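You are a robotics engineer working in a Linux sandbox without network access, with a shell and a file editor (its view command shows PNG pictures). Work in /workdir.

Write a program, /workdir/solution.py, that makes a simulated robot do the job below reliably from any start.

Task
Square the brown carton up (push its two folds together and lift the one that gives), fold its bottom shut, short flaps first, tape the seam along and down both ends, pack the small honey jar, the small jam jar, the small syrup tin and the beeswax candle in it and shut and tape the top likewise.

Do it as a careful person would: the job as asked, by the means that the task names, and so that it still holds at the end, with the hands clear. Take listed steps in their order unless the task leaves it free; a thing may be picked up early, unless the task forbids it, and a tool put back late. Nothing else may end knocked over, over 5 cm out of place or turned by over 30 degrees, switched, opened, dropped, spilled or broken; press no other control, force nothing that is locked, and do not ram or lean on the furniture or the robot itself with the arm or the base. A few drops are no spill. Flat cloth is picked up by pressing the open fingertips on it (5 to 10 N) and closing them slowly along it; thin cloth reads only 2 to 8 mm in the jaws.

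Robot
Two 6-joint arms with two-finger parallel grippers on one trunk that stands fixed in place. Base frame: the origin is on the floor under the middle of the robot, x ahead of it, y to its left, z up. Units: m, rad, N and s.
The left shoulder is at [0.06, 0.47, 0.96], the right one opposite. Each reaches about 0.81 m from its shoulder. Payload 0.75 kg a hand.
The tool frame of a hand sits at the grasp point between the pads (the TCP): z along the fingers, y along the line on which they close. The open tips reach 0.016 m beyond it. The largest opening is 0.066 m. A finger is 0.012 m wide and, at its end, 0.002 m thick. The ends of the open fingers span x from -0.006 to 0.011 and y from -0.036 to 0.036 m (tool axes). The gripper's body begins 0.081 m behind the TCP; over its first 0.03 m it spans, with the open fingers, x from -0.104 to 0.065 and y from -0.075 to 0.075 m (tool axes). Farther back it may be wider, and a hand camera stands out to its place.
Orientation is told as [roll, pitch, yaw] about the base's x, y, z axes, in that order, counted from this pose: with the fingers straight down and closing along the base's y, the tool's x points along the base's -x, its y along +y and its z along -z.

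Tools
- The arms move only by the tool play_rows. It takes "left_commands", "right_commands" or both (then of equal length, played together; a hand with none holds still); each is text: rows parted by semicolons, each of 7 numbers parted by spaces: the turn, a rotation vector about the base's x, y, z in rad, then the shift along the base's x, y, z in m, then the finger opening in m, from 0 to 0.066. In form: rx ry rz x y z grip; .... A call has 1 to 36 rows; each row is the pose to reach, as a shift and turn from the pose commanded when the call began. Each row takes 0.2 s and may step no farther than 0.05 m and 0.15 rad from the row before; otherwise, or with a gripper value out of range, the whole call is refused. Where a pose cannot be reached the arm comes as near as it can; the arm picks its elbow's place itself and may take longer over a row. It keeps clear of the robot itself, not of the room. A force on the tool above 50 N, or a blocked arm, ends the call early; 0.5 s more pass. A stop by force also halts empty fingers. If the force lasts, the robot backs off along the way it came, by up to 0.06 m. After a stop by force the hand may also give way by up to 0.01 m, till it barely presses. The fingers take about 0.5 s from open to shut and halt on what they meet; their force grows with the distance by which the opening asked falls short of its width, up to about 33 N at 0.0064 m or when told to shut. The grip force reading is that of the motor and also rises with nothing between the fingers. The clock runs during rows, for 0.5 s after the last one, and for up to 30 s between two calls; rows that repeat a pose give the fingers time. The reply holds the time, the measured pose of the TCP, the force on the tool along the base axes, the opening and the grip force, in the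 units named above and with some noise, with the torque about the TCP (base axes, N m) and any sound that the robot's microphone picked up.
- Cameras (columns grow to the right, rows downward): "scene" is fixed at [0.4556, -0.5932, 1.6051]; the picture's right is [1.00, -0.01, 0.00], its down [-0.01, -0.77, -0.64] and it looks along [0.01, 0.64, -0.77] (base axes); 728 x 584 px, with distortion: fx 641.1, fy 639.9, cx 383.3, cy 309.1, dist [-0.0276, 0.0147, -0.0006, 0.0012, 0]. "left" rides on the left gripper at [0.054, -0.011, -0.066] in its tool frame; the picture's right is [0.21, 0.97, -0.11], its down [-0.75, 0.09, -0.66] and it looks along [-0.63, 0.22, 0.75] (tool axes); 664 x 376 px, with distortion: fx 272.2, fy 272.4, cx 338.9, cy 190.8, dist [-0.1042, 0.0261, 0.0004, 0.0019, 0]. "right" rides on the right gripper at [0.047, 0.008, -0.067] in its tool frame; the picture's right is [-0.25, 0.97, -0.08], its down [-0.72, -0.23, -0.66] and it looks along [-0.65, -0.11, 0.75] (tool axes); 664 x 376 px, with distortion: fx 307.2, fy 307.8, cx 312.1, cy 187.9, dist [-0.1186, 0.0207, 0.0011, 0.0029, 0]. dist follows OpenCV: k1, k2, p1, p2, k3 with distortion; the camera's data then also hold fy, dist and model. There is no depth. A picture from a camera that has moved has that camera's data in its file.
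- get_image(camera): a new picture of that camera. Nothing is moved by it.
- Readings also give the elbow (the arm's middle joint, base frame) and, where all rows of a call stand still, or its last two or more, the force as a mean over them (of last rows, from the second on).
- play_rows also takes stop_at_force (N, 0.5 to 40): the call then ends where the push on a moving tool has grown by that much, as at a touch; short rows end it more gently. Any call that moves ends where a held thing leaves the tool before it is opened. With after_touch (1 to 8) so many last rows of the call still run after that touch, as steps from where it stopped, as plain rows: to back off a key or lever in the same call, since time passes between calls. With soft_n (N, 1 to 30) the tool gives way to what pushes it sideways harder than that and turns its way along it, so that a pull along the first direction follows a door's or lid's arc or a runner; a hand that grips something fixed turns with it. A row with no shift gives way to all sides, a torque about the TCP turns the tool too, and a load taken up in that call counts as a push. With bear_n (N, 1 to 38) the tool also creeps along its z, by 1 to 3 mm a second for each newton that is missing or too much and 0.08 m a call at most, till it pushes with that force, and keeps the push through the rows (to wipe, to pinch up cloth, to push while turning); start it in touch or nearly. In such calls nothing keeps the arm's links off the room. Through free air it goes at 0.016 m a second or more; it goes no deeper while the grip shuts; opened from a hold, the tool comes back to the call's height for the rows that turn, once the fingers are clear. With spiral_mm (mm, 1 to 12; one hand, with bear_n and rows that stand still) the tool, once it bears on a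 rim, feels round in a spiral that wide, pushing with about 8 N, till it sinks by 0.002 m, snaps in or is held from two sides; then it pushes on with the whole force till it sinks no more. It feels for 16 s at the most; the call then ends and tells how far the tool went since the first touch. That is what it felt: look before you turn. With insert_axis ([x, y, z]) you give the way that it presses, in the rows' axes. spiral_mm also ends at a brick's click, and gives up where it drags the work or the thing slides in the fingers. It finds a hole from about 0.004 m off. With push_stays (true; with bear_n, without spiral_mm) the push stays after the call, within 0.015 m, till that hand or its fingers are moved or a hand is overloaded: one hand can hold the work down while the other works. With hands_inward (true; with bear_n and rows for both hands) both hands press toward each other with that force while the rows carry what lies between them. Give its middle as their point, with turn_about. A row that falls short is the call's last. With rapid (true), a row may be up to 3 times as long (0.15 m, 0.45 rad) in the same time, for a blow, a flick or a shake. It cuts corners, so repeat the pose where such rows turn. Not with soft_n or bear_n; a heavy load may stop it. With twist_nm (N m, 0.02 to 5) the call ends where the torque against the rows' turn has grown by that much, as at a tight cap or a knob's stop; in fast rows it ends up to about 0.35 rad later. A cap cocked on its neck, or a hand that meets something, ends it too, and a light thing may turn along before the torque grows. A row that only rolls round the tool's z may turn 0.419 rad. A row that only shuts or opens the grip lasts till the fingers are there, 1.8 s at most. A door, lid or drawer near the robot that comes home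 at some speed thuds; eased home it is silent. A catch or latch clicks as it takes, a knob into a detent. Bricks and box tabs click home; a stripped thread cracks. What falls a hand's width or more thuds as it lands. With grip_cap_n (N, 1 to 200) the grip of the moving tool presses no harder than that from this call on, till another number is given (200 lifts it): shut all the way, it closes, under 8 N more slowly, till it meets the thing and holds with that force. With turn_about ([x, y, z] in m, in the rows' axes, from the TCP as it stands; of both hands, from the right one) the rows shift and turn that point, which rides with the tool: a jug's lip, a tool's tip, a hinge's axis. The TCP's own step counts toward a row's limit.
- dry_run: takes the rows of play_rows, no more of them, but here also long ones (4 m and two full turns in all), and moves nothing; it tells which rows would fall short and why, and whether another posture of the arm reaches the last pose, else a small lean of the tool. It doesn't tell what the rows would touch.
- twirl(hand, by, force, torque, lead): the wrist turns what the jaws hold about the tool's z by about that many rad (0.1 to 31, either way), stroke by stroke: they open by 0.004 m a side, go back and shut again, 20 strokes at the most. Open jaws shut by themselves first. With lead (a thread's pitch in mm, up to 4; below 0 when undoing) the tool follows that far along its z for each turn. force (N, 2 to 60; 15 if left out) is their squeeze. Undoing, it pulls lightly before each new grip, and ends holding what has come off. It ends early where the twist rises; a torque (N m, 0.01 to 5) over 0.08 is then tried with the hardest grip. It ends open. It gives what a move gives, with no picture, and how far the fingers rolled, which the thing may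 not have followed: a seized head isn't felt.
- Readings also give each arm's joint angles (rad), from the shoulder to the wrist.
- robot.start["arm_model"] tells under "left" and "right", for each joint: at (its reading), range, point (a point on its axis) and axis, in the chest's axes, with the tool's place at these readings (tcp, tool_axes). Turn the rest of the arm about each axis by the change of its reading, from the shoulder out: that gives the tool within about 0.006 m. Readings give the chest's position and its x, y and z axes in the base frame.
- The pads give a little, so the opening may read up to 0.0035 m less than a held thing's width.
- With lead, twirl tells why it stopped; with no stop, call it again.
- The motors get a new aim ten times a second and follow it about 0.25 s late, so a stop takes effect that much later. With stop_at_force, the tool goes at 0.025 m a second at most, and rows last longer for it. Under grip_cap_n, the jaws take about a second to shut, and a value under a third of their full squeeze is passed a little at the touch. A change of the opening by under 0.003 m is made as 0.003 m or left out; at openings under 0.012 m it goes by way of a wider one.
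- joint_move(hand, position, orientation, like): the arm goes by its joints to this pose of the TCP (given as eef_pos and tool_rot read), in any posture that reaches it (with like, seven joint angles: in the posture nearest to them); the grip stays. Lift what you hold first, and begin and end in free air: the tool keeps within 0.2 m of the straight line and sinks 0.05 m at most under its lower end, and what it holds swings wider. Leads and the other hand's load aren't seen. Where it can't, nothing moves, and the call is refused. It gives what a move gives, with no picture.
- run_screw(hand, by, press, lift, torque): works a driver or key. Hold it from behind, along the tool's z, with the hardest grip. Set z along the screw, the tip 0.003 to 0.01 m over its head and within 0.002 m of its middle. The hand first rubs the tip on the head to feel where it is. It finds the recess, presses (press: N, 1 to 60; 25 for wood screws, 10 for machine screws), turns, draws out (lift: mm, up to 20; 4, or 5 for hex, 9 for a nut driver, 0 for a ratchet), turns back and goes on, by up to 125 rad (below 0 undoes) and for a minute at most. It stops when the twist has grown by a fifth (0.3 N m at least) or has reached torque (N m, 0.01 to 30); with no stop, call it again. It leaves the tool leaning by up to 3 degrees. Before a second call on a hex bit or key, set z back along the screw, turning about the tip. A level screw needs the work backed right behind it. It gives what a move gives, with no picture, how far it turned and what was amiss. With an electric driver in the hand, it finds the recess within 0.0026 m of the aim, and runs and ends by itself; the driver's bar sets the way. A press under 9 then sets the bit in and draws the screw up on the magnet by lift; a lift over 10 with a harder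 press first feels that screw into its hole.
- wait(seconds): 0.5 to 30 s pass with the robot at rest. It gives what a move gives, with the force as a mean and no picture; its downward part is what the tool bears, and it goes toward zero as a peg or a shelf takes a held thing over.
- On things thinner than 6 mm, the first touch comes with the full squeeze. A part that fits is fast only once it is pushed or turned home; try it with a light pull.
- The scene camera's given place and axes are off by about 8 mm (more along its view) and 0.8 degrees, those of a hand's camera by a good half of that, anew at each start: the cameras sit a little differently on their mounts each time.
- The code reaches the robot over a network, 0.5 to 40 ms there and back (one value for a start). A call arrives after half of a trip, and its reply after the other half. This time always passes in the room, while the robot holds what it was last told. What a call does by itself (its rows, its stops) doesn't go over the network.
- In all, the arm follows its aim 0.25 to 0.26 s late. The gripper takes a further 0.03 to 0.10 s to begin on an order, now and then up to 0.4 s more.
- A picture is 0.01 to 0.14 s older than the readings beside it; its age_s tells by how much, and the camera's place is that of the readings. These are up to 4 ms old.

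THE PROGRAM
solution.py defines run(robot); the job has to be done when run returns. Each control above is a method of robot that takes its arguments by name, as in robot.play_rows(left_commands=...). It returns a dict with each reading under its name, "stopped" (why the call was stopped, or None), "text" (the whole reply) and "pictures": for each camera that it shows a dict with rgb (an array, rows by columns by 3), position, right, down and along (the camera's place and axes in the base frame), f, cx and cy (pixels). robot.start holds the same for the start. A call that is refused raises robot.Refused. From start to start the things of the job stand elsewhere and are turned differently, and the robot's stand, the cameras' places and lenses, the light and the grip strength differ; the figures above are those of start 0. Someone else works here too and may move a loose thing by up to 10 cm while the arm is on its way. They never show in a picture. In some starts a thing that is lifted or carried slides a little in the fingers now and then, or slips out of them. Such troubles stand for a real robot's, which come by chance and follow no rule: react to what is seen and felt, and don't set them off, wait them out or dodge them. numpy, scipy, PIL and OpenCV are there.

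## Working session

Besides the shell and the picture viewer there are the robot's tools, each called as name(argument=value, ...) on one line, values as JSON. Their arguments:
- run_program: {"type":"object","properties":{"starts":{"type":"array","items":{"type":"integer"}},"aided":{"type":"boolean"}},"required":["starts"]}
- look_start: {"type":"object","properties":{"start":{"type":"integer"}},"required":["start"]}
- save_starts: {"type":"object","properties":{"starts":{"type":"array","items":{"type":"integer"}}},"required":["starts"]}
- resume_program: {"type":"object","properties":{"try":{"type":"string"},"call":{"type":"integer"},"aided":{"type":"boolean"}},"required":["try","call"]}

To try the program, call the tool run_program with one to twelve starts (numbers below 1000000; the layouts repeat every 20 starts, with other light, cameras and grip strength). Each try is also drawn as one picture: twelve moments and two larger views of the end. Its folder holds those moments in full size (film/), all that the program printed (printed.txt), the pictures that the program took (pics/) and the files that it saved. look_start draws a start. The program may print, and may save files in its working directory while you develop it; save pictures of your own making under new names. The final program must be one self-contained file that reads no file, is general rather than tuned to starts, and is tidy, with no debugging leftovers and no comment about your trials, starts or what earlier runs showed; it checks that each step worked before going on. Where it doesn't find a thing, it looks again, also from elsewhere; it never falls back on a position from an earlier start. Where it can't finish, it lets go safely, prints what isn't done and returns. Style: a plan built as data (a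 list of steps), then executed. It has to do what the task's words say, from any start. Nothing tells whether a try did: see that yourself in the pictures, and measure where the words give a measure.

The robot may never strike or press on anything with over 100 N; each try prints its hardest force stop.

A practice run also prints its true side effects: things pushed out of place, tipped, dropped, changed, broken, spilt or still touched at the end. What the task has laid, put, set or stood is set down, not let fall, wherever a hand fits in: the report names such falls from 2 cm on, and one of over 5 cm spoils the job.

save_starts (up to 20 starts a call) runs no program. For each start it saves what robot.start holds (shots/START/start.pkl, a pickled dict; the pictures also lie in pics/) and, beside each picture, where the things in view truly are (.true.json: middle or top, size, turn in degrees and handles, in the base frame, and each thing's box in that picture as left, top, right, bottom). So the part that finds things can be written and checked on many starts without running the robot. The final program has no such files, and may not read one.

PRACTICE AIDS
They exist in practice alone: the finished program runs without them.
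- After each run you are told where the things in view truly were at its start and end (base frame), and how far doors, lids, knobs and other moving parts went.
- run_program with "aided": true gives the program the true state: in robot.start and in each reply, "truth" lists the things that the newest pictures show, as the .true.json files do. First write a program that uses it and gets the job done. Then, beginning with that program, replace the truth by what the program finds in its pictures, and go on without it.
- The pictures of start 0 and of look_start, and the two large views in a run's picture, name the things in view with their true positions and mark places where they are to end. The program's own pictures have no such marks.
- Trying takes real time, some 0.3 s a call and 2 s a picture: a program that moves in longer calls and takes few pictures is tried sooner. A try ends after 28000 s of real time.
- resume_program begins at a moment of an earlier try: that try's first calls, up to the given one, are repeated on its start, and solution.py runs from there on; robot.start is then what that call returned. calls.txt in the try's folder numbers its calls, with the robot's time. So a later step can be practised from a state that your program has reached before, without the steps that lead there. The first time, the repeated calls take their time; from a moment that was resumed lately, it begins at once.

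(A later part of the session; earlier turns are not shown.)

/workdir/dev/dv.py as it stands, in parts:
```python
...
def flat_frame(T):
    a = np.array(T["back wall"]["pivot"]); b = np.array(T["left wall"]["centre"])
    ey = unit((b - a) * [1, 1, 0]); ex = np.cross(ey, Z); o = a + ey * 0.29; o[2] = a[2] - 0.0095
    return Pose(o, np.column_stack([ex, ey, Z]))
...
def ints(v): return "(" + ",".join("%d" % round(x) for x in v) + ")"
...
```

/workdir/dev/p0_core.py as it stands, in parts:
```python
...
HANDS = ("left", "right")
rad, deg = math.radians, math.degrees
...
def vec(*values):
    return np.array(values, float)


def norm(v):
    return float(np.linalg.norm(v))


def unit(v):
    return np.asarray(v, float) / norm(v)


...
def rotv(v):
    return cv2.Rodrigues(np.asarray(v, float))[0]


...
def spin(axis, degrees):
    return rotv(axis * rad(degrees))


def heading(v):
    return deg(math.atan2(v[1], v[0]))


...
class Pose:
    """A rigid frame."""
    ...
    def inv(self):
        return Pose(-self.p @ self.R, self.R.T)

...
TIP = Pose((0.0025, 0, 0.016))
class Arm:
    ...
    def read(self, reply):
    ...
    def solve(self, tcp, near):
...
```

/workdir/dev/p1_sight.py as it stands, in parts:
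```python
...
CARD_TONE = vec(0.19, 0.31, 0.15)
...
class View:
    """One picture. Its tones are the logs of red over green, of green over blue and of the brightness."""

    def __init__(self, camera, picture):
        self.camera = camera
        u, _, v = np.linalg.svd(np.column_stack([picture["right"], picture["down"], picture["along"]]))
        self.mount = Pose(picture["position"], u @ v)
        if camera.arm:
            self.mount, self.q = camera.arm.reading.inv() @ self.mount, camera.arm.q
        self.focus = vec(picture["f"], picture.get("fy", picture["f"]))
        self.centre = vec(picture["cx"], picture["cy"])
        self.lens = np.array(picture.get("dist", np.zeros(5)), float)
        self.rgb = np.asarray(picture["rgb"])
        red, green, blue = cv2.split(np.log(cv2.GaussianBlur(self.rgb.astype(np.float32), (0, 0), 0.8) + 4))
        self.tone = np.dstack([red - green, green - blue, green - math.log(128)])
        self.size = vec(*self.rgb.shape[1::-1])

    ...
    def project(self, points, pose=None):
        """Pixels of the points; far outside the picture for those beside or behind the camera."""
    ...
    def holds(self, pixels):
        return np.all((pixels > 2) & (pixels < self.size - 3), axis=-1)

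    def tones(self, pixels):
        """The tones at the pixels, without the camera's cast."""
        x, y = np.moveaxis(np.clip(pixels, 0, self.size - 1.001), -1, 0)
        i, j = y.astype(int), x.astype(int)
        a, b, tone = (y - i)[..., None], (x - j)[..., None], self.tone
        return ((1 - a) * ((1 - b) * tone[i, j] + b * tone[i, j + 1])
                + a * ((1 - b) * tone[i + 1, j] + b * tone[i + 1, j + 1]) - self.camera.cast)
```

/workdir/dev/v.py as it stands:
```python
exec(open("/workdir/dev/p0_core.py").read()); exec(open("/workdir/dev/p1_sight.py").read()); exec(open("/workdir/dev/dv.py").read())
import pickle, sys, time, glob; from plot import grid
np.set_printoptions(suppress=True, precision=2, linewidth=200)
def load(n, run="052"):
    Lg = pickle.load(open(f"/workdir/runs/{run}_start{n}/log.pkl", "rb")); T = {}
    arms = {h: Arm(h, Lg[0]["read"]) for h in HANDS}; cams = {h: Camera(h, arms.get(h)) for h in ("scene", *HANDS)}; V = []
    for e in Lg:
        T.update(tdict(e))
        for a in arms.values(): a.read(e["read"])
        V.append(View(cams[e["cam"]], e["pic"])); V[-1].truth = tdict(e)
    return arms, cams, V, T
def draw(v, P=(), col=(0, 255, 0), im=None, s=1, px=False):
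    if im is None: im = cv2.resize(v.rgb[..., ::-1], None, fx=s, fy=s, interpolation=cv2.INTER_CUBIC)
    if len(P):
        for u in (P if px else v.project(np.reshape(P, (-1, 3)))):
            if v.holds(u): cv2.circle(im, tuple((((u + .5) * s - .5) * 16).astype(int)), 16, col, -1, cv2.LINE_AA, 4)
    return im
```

View /workdir/my/b.png

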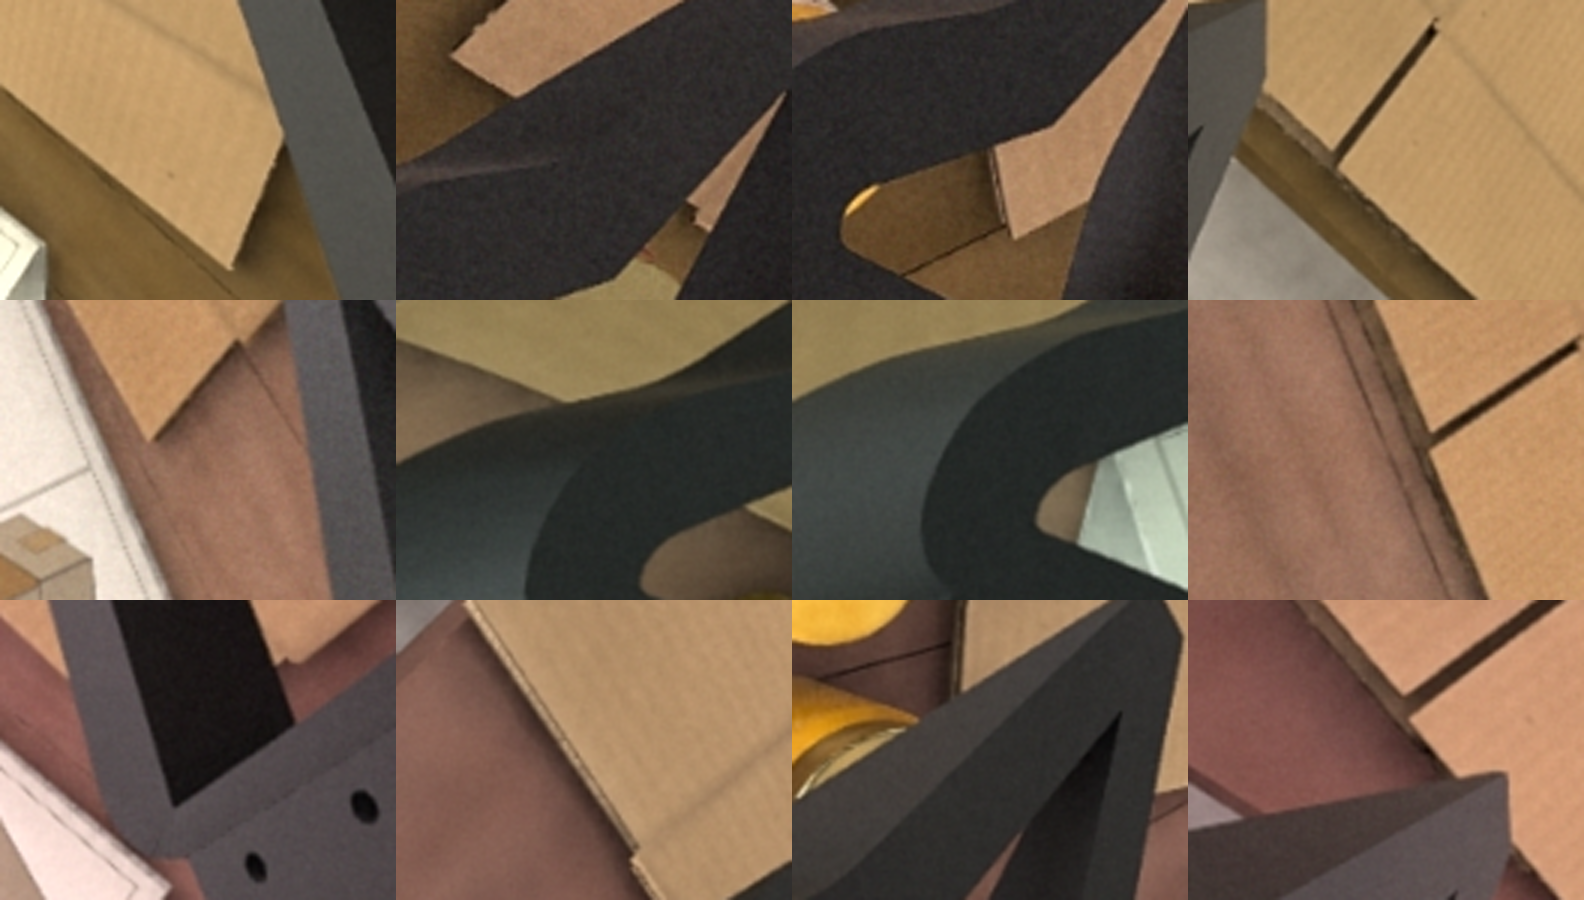

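```bash
cd /workdir/dev; cat > p2_flat.py <<'E'


def cardness(tones):
    """How much the tones look like card that faces up, from 0 to 1."""
    off = (tones - CARD_TONE) / vec(0.035, 0.04, 0.25)
    return np.exp(-0.5 * np.sum(off * off, axis=-1) ** 2)


def greyness(tones):
    """Whether the tones may be the robot's own."""
    return np.hypot(tones[..., 0], tones[..., 1]) < 0.15


def lattice(*axes):
    return np.stack(np.meshgrid(*axes, indexing="ij"), -1)


def adjust(unknowns, misses, rounds=2):
    """Robust least squares, in place. Unknowns are (values, expected values, spreads); misses count in their spreads."""
    for _ in range(rounds):
        base, slopes = misses(), []
        for values, _, spreads in unknowns:
            for i, spread in enumerate(spreads):
                values[i] += spread * 1e-3
                slopes.append((misses() - base) * 1e3)
                values[i] -= spread * 1e-3
        slopes = np.array(slopes)
        weighted = slopes / (1 + (2 * base) ** 2)
        drift = np.concatenate([(values - expected) / spreads for values, expected, spreads in unknowns])
        steps = np.linalg.solve(weighted @ slopes.T + np.eye(len(drift)), -weighted @ base - drift)
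        for values, _, spreads in unknowns:
            values += steps[:len(values)] * spreads
            steps = steps[len(values):]


# ---------------------------------------------------------------- the flat carton, and calibration on it

TABLE_GUESS = 0.74
ARM_SPREAD = np.r_[np.radians([1, 1, 1.5, 2, 2, 2, 2, 2, 2]), 0.004, 0.004, 0.004]
HAND_CAMERA_SPREAD = np.r_[[0.003] * 3, [rad(0.3)] * 3]
SCENE_CAMERA_SPREAD = np.r_[0.005, 0.005, 0.01, [rad(0.5)] * 3]


def flat_outline():
    """Points on the upper edges of the flat carton and the ways out from them, in the frame of its lowest wall."""
    edges = [((-0.045, -0.29), (0.045, -0.29), -Y), ((-0.045, 0.12), (0.045, 0.12), Y)]
    for s in (-1, 1):
        edges += [((0.137 * s, -0.28), (0.137 * s, -0.06), X * s), ((0.1333 * s, -0.04), (0.1333 * s, 0.11), X * s),
                  ((0.06 * s, -0.288), (0.128 * s, -0.288), -Y), ((0.06 * s, 0.118), (0.125 * s, 0.118), Y),
                  ((0.06 * s, -0.052), (0.128 * s, -0.052), Y)]
    points = [(x, y, np.interp(y, (-0.29, -0.051, -0.049, 0.12), (0.0131, 0.0134, 0.013, 0.0077)), *out)
              for a, b, out in edges for x, y in np.linspace(a, b, round(norm(np.subtract(a, b)) / 0.012) + 1)]
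    return np.hsplit(np.array(points), 2)


def table_frame(place):
    x, y, z, yaw = place
    return Pose((x, y, z), rotv(Z * yaw))


def across(view, points, along, out):
    """Pixels of edge points, and unit steps in the picture across the edge toward its outside."""
    pose = view.pose
    pixels = view.project(points, pose)
    run = view.project(points + along * 1e-4, pose) - pixels
    normals = run[:, ::-1] * (1, -1) / (np.linalg.norm(run, axis=1, keepdims=True) + 1e-12)
    outward = np.sum((view.project(points + out * 1e-4, pose) - pixels) * normals, axis=1, keepdims=True)
    return pixels, normals * np.sign(outward)


def learn_cast(camera, views):
    """The card is the one large patch of even light brown ahead of the robot; its tone tells the camera's cast."""
    grid = lattice(np.arange(0.25, 0.65, 0.01), np.arange(-0.3, 0.3, 0.01), [TABLE_GUESS]).reshape(-1, 3)
    samples = []
    for view in views:
        pixels = view.project(grid)
        samples.append(view.tones(pixels[view.holds(pixels)]) + camera.cast - CARD_TONE)
    samples = np.vstack(samples)
    samples = samples[np.all(np.abs(samples) < (0.17, 0.15, 0.3), axis=1)]
    if len(samples) < 100:
        return False
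    scaled = samples / (0.012, 0.012, 0.12)
    crowd = max((np.sum((scaled - trial) ** 2, axis=1) < 1 for trial in scaled[::len(scaled) // 100]), key=np.sum)
    camera.cast = samples[crowd].mean(axis=0)
    return crowd.sum() > 80


def rough_flat(views):
    """Slides and turns the flat carton's rectangle over a map of where the pictures show card."""
    cell = 0.01
    grid = lattice(np.arange(0.1, 0.85, cell), np.arange(-0.55, 0.55, cell), [TABLE_GUESS + 0.01])[:, :, 0]
    card, seen = np.zeros(grid.shape[:2]), np.zeros(grid.shape[:2])
    for view in views:
        pixels = view.project(grid)
        tones = view.tones(pixels)
        shown = view.holds(pixels) & ~greyness(tones)
        card += shown * cardness(tones)
        seen += shown
    votes = (card - 0.4 * seen) / (seen + 1)
    window = lattice(np.arange(-26, 27) * cell, np.arange(-26, 27) * cell, [0])[:, :, 0]
    best = (-1, None)
    for yaw in range(-88, 90, 4):
        inside = np.all(np.abs(window @ spin(Z, yaw)) < (0.135, 0.205, 1), axis=-1)
        score = cv2.filter2D(votes, -1, inside / inside.sum(), borderType=cv2.BORDER_CONSTANT)
        if score.max() > best[0]:
            middle = grid[np.unravel_index(score.argmax(), score.shape)]
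            best = (score.max(), np.r_[middle + spin(Z, yaw) @ vec(0, 0.085, -0.01), rad(yaw)])
    return best


def flat_edges(view, frame, reach):
    """Where the card ends in the picture, within reach of each point of the outline."""
    points, out = flat_outline()
    world, out = frame @ points, out @ frame.R.T
    pixels, normals = across(view, world, np.cross(out, Z), out)
    scale = np.sum((view.project(world + out * 1e-3) - pixels) * normals, axis=1) / 1e-3
    offsets = np.linspace(-1, 1, 61) * (reach * scale + 5)[:, None]
    line = pixels[:, None] + offsets[..., None] * normals[:, None]
    tones = view.tones(line)
    card = cardness(tones) * view.holds(line)
    end = np.cumsum(card - 0.5, axis=1).argmax(axis=1)
    rough = line[np.arange(len(line)), end]
    close = rough[:, None] + np.arange(-3.5, 3.6, 0.25)[:, None] * normals[:, None]
    light = np.exp(view.tones(close)[..., 2])
    drop = light[:, :-4] - light[:, 4:]
    found = close[np.arange(len(line)), drop.argmax(axis=1) + 2]
    beyond = found[:, None] + vec(3, 5, 8)[:, None] * normals[:, None]
    good = (view.holds(pixels) & view.holds(beyond).all(axis=1) & (end > 5) & (end < 58) & (drop.max(axis=1) > 0.04)
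            & (cardness(view.tones(found - 4 * normals)) > 0.5) & ~greyness(view.tones(beyond)).any(axis=1) & (scale > 250))
    if reach > 0.008:
        good &= np.abs(points[:, 1] + 0.052) > 1e-4
    cut_face = np.sum((view.project(world - Z * 0.004) - pixels) * normals, axis=1).clip(0)
    return points[good], found[good], (normals / np.hypot(1.5 + reach * scale / 2, cut_face)[:, None])[good]


def calibrate(views, place, reaches=(0.06, 0.04, 0.02, 0.01, 0.005, 0.002, 0.0, 0.0)):
    """Fits the arms' and cameras' errors and the flat carton's place to its outline in all the views."""
    unknowns = [(place, np.r_[place[:2], TABLE_GUESS, place[3]], vec(0.1, 0.1, 0.01, 0.5))]
    for camera in dict.fromkeys(view.camera for view in views):
        unknowns.append((camera.errors, 0, HAND_CAMERA_SPREAD if camera.arm else SCENE_CAMERA_SPREAD))
        if camera.arm:
            unknowns.append((camera.arm.errors, 0, ARM_SPREAD))

    def misses():
        frame = table_frame(place)
        return np.concatenate([np.sum((view.project(frame @ points) - found) * weights, axis=1)
                               for view, (points, found, weights) in zip(views, edges)])

    for reach in reaches:
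        edges = [flat_edges(view, table_frame(place), reach) for view in views]
        adjust(unknowns, misses)
    return edges, misses()
E
cat > b4.py <<'E'
exec(open("v.py").read()); exec(open("p2_flat.py").read())
for n in map(int, sys.argv[1:] or range(100, 110)):
    arms, cams, V, T = load(n); F = flat_frame(T); t = time.time()
    ok = [learn_cast(c, [v for v in V if v.camera is c]) for c in cams.values()]
    s, place = rough_flat(V); err = lambda: ints(np.r_[(place[:3] - F.p) * 1000, 10 * (deg(place[3]) - heading(F.R[:, 0]))]); e0 = err()
    E, m = calibrate(V, place)
    print(n, np.array(ok) * 1, "%.2f" % s, e0, err(), len(m), "%.2f %.2f" % (np.median(np.abs(m)), np.mean(np.abs(m) > 1)), "%.0fs" % (time.time() - t))
    for h in HANDS: print("    ", np.degrees(arms[h].errors[:9]).round(1), ints(arms[h].errors[9:] * 1000), ints(cams[h].errors[:3] * 1000), np.degrees(cams[h].errors[3:]).round(1), ints(np.mean([(arms[h].place(v.q).p - arms[h].place(v.q, np.zeros(12)).p) for v in V if v.camera.name == h], 0) * 1000))
    pickle.dump(dict(place=place, arms={h: a.errors for h, a in arms.items()}, cams={h: (c.errors, c.cast) for h, c in cams.items()}), open(f"/tmp/cal{n}.pkl", "wb"))
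E
python3 b4.py
```

```text
100 [1 1 1] 0.42 (-5,-28,-2,25) (-3,2,-1,2) 1960 0.18 0.02 4s
     [-1.3  0.2 -0.4  4.7  1.6  0.3 -0.4  0.1  0.3] (-1,-2,-3) (-1,3,10) [-0. -0.  0.] (-6,4,-3)
     [-0.5  0.1 -0.3  2.   1.3 -0.4 -0.2 -0.2 -0.4] (0,0,1) (-1,2,-2) [-0. -0. -0.] (-3,2,3)
101 [1 1 1] 0.32 (3,10,8,9) (4,1,-1,2) 2057 0.17 0.02 4s
     [ 1.3 -0.4  0.  -3.7 -1.3 -0.3 -0.2  0.1 -0.3] (-2,3,-1) (1,-1,4) [ 0.  0. -0.] (4,0,3)
     [-1.   0.2 -0.2  3.6 -1.2 -0.7 -0.6 -0.4 -0.7] (1,-2,2) (3,1,-8) [-0.   0.1 -0. ] (6,3,4)
102 [1 1 1] 0.40 (-1,-5,9,14) (-3,0,1,1) 1740 0.17 0.03 4s
     [-0.2  0.2 -0.4  0.5  1.6 -0.3 -0.1 -0.3 -0.3] (1,-1,1) (-1,1,0) [-0. -0. -0.] (-3,1,1)
     [-0.2  0.1 -0.4  0.9  1.8 -1.7  0.5 -0.2 -1.7] (0,0,2) (2,-1,-8) [ 0.   0.1 -0. ] (-4,-1,4)
103 [1 1 1] 0.35 (-2,-10,2,9) (5,-2,-3,-1) 1880 0.17 0.03 4s
     [-0.6  0.2  0.2  1.1 -2.4  2.  -0.2 -0.3  2. ] (-1,1,-1) (-2,9,-13) [-0.1 -0.1  0. ] (5,-2,-4)
     [-1.4 -0.  -0.3  3.5 -0.   0.  -0.  -0.1  0. ] (0,0,-1) (1,2,1) [-0.  0. -0.] (3,1,2)
104 [1 1 1] 0.39 (-1,-44,-4,23) (1,2,0,2) 2135 0.18 0.02 4s
     [-1.6  0.1  0.   5.5 -0.4  2.   0.   0.2  2. ] (1,-3,-2) (-1,-6,-4) [ 0.1 -0.   0. ] (1,1,-4)
     [-0.6 -0.5 -0.2  2.3 -1.2 -2.1 -0.1  0.1 -2.1] (-5,1,-2) (3,1,2) [-0.   0.1 -0. ] (0,4,3)
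105 [1 1 1] 0.47 (3,-16,-1,23) (0,-3,0,-4) 1980 0.16 0.02 4s
     [-0.8 -0.1 -0.3  1.   1.1 -0.1  0.   0.1 -0.1] (5,-1,-1) (4,3,-6) [-0.   0.1 -0. ] (1,-2,1)
     [-1.  -0.2  0.2  1.9  0.3 -0.3  0.2 -0.1 -0.3] (-2,-1,2) (3,1,2) [-0.  0. -0.] (-2,-3,3)
106 [1 1 1] 0.39 (0,-10,1,-1) (4,-3,-2,-1) 1779 0.16 0.01 4s
     [-0.  -0.1  0.3 -0.2 -2.2 -0.1  0.  -0.1 -0.1] (-2,0,0) (1,3,-4) [-0.  0. -0.] (4,-3,-1)
     [-0.7  0.  -0.1  1.8  0.4 -0.1  0.4 -0.1 -0.1] (3,-1,0) (1,-1,2) [ 0.  0. -0.] (3,-1,1)
107 [1 1 1] 0.39 (3,5,-2,-3) (-6,-2,-1,-4) 1949 0.18 0.01 4s
     [ 0.4  0.1 -0.3 -2.1  1.4 -1.1 -0.1 -0.  -1.1] (-1,0,0) (1,0,2) [ 0.  0. -0.] (-4,-2,2)
     [-0.2  0.5 -0.2  0.2  3.5 -1.5 -0.1  0.3 -1.5] (4,-2,1) (5,4,-4) [-0.1  0.1 -0. ] (-5,-7,-2)
108 [1 1 1] 0.40 (-6,-13,8,-12) (3,-2,-2,-2) 2032 0.19 0.02 4s
     [-0.9  0.3  0.4  1.6 -3.1  0.   0.5 -0.2  0. ] (-1,2,2) (2,0,0) [-0.  0. -0.] (5,-3,-3)
     [-1.5 -0.3 -0.1  3.7  1.3  1.  -0.4  0.1  1. ] (2,-1,-1) (-3,5,5) [-0.1 -0.1  0. ] (1,-2,4)
109 [1 1 1] 0.46 (0,10,-1,25) (3,-3,0,-1) 1854 0.16 0.02 4s
     [ 0.2  0.2 -0.4 -1.1 -1.   0.4 -0.  -0.1  0.4] (0,-1,0) (-4,1,5) [-0.  -0.1  0. ] (4,-4,1)
     [ 0.5  0.1 -0.1 -2.1 -0.   1.7 -0.1  0.2  1.7] (1,0,-1) (2,4,0) [-0.1  0.   0. ] (2,-2,-2)
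```

```bash
cd /workdir/dev; sed -i 's/^ARM_SPREAD = .*/ARM_SPREAD = np.r_[np.radians([1, 0.5, 0.5, 3, 2, 2, 0.3, 0.3, 0.3]), 0.001, 0.001, 0.001]/; s/^HAND_CAMERA_SPREAD = .*/HAND_CAMERA_SPREAD = np.r_[0.003, 0.003, 0.006, [rad(0.3)] * 3]/' p2_flat.py; python3 b4.py | grep -v '^  '; cat >> v.py <<'E'
def loadc(n):
    arms, cams, V, T = load(n); c = pickle.load(open(f"/tmp/cal{n}.pkl", "rb"))
    for h, a in arms.items(): a.errors = c["arms"][h]
    for h, k in cams.items(): k.errors, k.cast = c["cams"][h]
    return arms, cams, V, T, c["place"]
def crop(v, im, u, w, h, s):
    u = np.clip(u, (w, h), v.size - (w + 1, h + 1)).astype(int)
    return im[(u[1] - h) * s:(u[1] + h) * s, (u[0] - w) * s:(u[0] + w) * s]
E
cat > b5.py <<'E'
exec(open("v.py").read()); exec(open("p2_flat.py").read())
out = []
for n in range(100, 110):
    arms, cams, V, T, place = loadc(n)
    for h, i, j in (("left", 9, -2), ("right", 25, -1)):
        for v, ws in ((V[i], (0.033,)), (V[i], (-0.033,)), (V[j], (0,))):
            Tp = arms[h].place(v.q) @ TIP.inv(); P = Tp @ np.array([(x, w, 0.016) for w in ws for x in (0.0085, -0.0035)])
            out.append(crop(v, draw(v, P, s=2), v.project(P[0]), 30, 30, 2))
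grid(out, 12)
E
python3 b5.py
```

```text
100 [1 1 1] 0.42 (-5,-28,-2,25) (-3,2,0,1) 1959 0.17 0.02 3s
101 [1 1 1] 0.32 (3,10,8,9) (5,-1,-1,1) 2046 0.17 0.01 3s
102 [1 1 1] 0.40 (-1,-5,9,14) (-4,0,0,1) 1740 0.17 0.03 3s
103 [1 1 1] 0.35 (-2,-10,2,9) (5,-2,-2,-2) 1881 0.17 0.03 3s
104 [1 1 1] 0.39 (-1,-44,-4,23) (2,5,2,5) 2137 0.19 0.03 3s
105 [1 1 1] 0.47 (3,-16,-1,23) (-1,0,0,-1) 1981 0.16 0.02 3s
106 [1 1 1] 0.39 (0,-10,1,-1) (4,-4,-1,-3) 1781 0.16 0.01 3s
107 [1 1 1] 0.39 (3,5,-2,-3) (-7,-3,-1,-7) 1946 0.18 0.02 3s
108 [1 1 1] 0.40 (-6,-13,8,-12) (3,-3,-3,-3) 2032 0.20 0.02 3s
109 [1 1 1] 0.46 (0,10,-1,25) (3,-3,0,-2) 1852 0.16 0.02 3s
```

View /workdir/my/b.png

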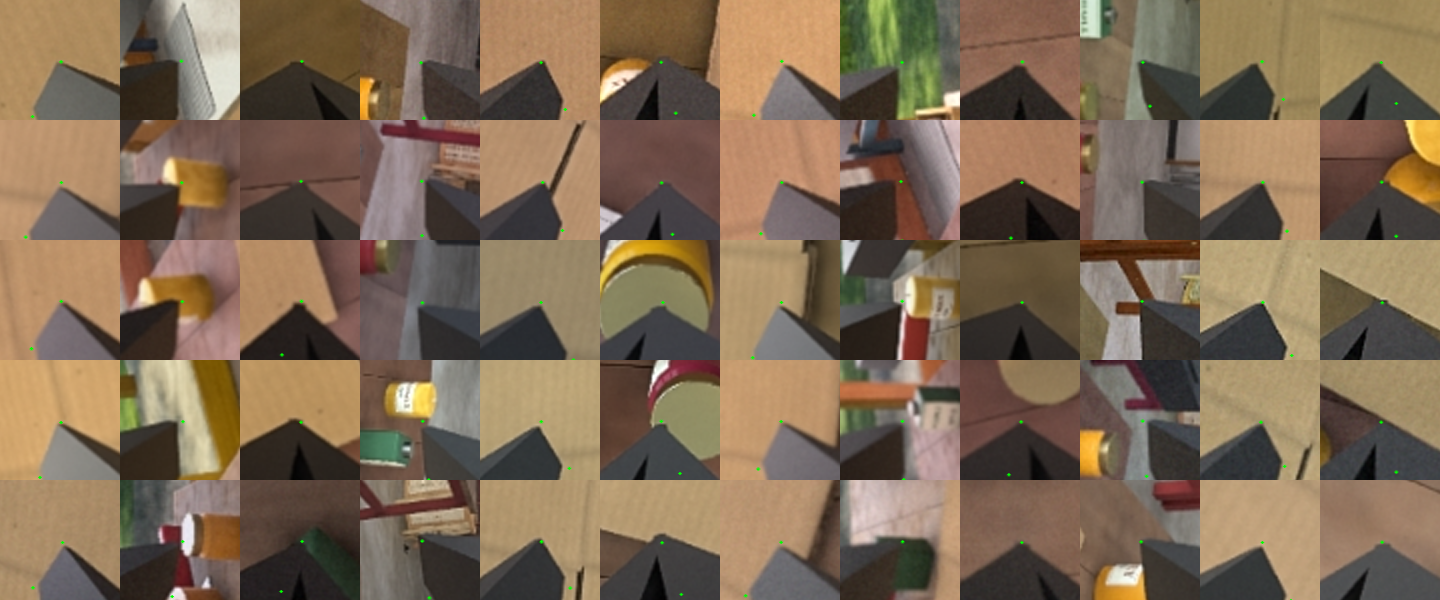

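```bash
cd /workdir/dev; sed -i 's/^ARM_SPREAD = .*/ARM_SPREAD = np.r_[np.radians([1, 0.5, 0.5, 3, 2, 2, 0.5, 0.5, 0.5]), 0.003, 0.003, 0.003]/' p2_flat.py; python3 b4.py >/dev/null
cat > b6.py <<'E'
exec(open("v.py").read()); exec(open("p2_flat.py").read())
out = []
for n in range(100, 110):
    arms, cams, V, T, place = loadc(n); M = table_frame(place) @ flat_frame(T).inv()
    for name in ("small honey jar", "small jam jar", "small syrup tin", "beeswax candle"):
        t = T[name]; c = M @ np.array(t["centre"]); 
        if t["tilt"]: print(n, t)
        r, h = t["size"][0] / 2, t["size"][2] / 2
        vs = [v for v in V if v.holds(v.project(c)) and not greyness(v.tones(v.project(c + Z * -0.025)))]
        vs.sort(key=lambda v: norm(v.pose.p - c)); vs = [vs[0], vs[len(vs) // 2], ([v for v in vs if v.camera.name == "scene"] + vs[-1:])[0]]
        for v in vs:
            k = 0.05 * v.focus[0] / (v.pose.inv() @ c)[2]; u = v.project(c)
            gain = np.exp(-vec(v.camera.cast[0], 0, -v.camera.cast[1]) - v.camera.cast[2])
            im = cv2.warpAffine(np.clip(v.rgb * gain, 0, 255).astype(np.uint8)[..., ::-1], np.array([[k / 50, 0, u[0] - k], [0, k / 50, u[1] - k]]), (100, 100), flags=cv2.WARP_INVERSE_MAP | cv2.INTER_CUBIC)
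            a = np.arange(0, 6.28, 0.4)
            for p in (v.project(c + np.c_[r * np.cos(a), r * np.sin(a), a * 0 + h]) - u) * 50 / k + 50: cv2.circle(im, tuple(np.clip(p, -99, 999).astype(int)), 1, (255, 255, 0), -1)
            out.append(im)
grid(out, 12)
E
python3 b6.py
```

```text
(no output)
```

View /workdir/my/b.png

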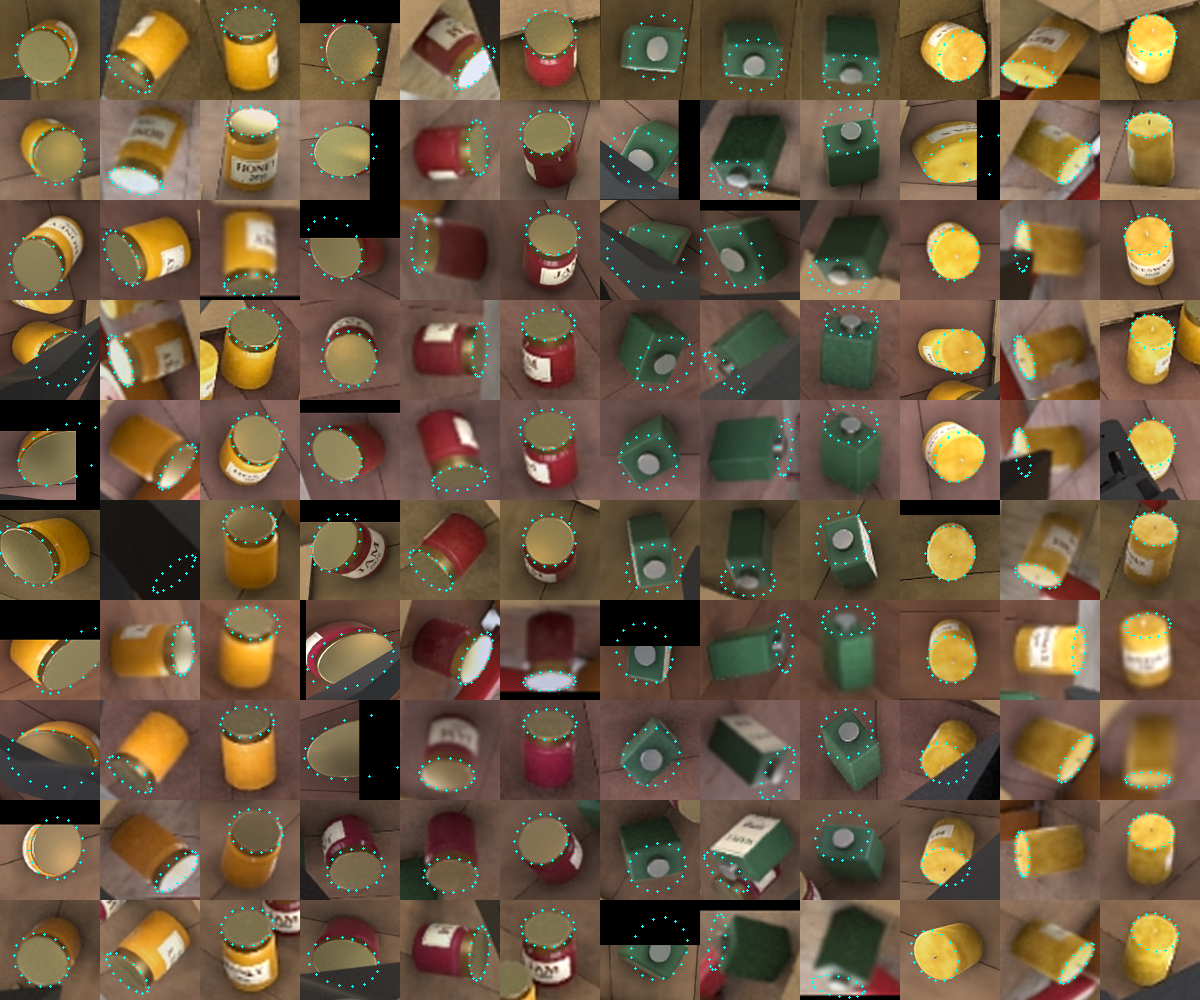

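```bash
cd /workdir/dev; python3 - <<'E'
s = open("p1_sight.py").read()
s = s.replace('''        red, green, blue = cv2.split(np.log(cv2.GaussianBlur(self.rgb.astype(np.float32), (0, 0), 0.8) + 4))
        self.tone = np.dstack([red - green, green - blue, green - math.log(128)])
''', '''        self.smooth = cv2.GaussianBlur(self.rgb.astype(np.float32), (0, 0), 0.8)
''')
s = s[:s.index("    def tones(")] + '''    def colours(self, pixels):
        flat = pixels.reshape(-1, 2).astype(np.float32)
        rows = np.resize(flat, (len(flat) // 256 + 1, 256, 2))
        colours = cv2.remap(self.smooth, rows, None, cv2.INTER_LINEAR, borderMode=cv2.BORDER_REPLICATE)
        return colours.reshape(-1, 3)[:len(flat)].reshape(*pixels.shape[:-1], 3)

    def tones(self, pixels):
        """Logs of red over green, of green over blue and of the brightness, without the camera's cast."""
        red, green, blue = np.moveaxis(np.log(self.colours(pixels) + 4), -1, 0)
        return np.stack([red - green, green - blue, green - math.log(128)], -1) - self.camera.cast
'''
s = s.replace('"""One picture. Its tones are the logs of red over green, of green over blue and of the brightness."""', '"""One picture, and where it was taken from."""')
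open("p1_sight.py", "w").write(s)
E
cat > b7.py <<'E'
exec(open("v.py").read()); exec(open("p2_flat.py").read())
out = []; S = {}
for n in range(100, 110):
    arms, cams, V, T, place = loadc(n); M = table_frame(place) @ flat_frame(T).inv(); row = []
    g = T["red tape gun"]; G = M @ Pose(g["centre"], spin(Z, g["yaw"]))
    def med(f):
        A = np.vstack([v.tones(u[v.holds(u)]) for v in V for u in [v.project(f(v))]]); A = A[np.hypot(A[:, 0] - .1, A[:, 1] - .15) > .3]
        return "%4d %4d %4d|" % tuple(np.median(A, 0) * 100)
    for name in ("small honey jar", "beeswax candle", "small jam jar", "small syrup tin"):
        c = M @ np.array(T[name]["centre"]); row.append(med(lambda v: c + unit((v.pose.p - c) * [1, 1, 0]) * 0.02 + np.outer([-.015, 0, .01], Z)))
    for P in ([(-.12, -.0168, .01), (-.08, -.0168, .01)], [(.037, .0095, .027)], [(.037, .052, .024), (.08, .0095, .024)]): row.append(med(lambda v: G @ np.array(P)))
    print(n, *row, "%.3f" % (G.p[2] - place[2]), g["tilt"])
    if n < 106:
        vs = [v for v in V if v.holds(v.project(G @ np.array([(-.15, 0, 0), (.15, -.05, 0), (.04, .06, 0)]))).all() and not greyness(v.tones(v.project(G @ np.array([(-.14, -.0168, 0), (.04, 0, 0.02), (.11, -.04, 0)])))).any()]
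        vs.sort(key=lambda v: norm((v.pose.p - G @ (0.1, 0, 0))[:2]))
        if vs: out.append(cv2.remap(vs[0].rgb, vs[0].project(G @ lattice(np.arange(-.17, .18, .0006), np.arange(.08, -.1, -.0006), [0.0])[:, :, 0].transpose(1, 0, 2)).astype(np.float32), None, cv2.INTER_CUBIC)[..., ::-1]); print("   cam", G.inv() @ vs[0].pose.p)
grid(out, 2)
E
python3 b7.py
```

```text
100   31  146   23|   24   64    8|   74    0  -79|  -36   33  -52|  110   24  -54|  104   19  -44|   37   84   15| 0.028 0
   cam [-0.18  0.06  0.35]
101   33  163    3|   23  108   -8|  102   -4 -113|  -31   37  -84|  110    0  -78|   97   -2  -49|   38   70   10| 0.028 0
   cam [-0.2   0.02  0.37]
102   32  124    8|   29   93  -10|   84   14 -124|  -25   35  -94|   86   19  -55|   74   21  -29|   37   68   12| 0.029 0
   cam [-0.2  -0.06  0.36]
103   36  134   -3|   32  103  -17|   84   -2  -79|  -35   29  -44|  103   25  -63|   96   22  -54|   35   76    3| 0.029 0
   cam [-0.2  -0.15  0.34]
104   44  149  -24|   31  108  -19|  106   -9  -95|  -41   26  -38|  120  -10 -121|  112  -10  -58|   44   62    7| 0.029 0
   cam [-0.06 -0.1   0.34]
105   40  196  -29|   24   56   -9|   94   10 -107|  -24   30  -69|  103   11  -85|  101   15  -56|   39   70    0| 0.028 0
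   cam [-0.29  0.7   0.24]
106   41  126  -11|   27  103   10|   82   -3 -117|  -45   29  -14|  112  -17  -69|  116  -21  -62|   44   57    2| 0.029 0
107   40  118   19|   29  103  -12|  112  -44 -116|  -33   22  -15|   91   -3  -52|   99   -2  -57|   39   51    0| 0.028 0
108   48   96  -36|   27   92   -9|  100  -23 -143|  -32   29  -77|  117  -18  -82|  108  -15  -65|   43   55   -1| 0.028 0
109   33   92   15|   27  106  -12|   77   -9 -110|  -30   41  -78|   93  -13  -61|   85   -4  -57|   42   60    4| 0.029 0
```

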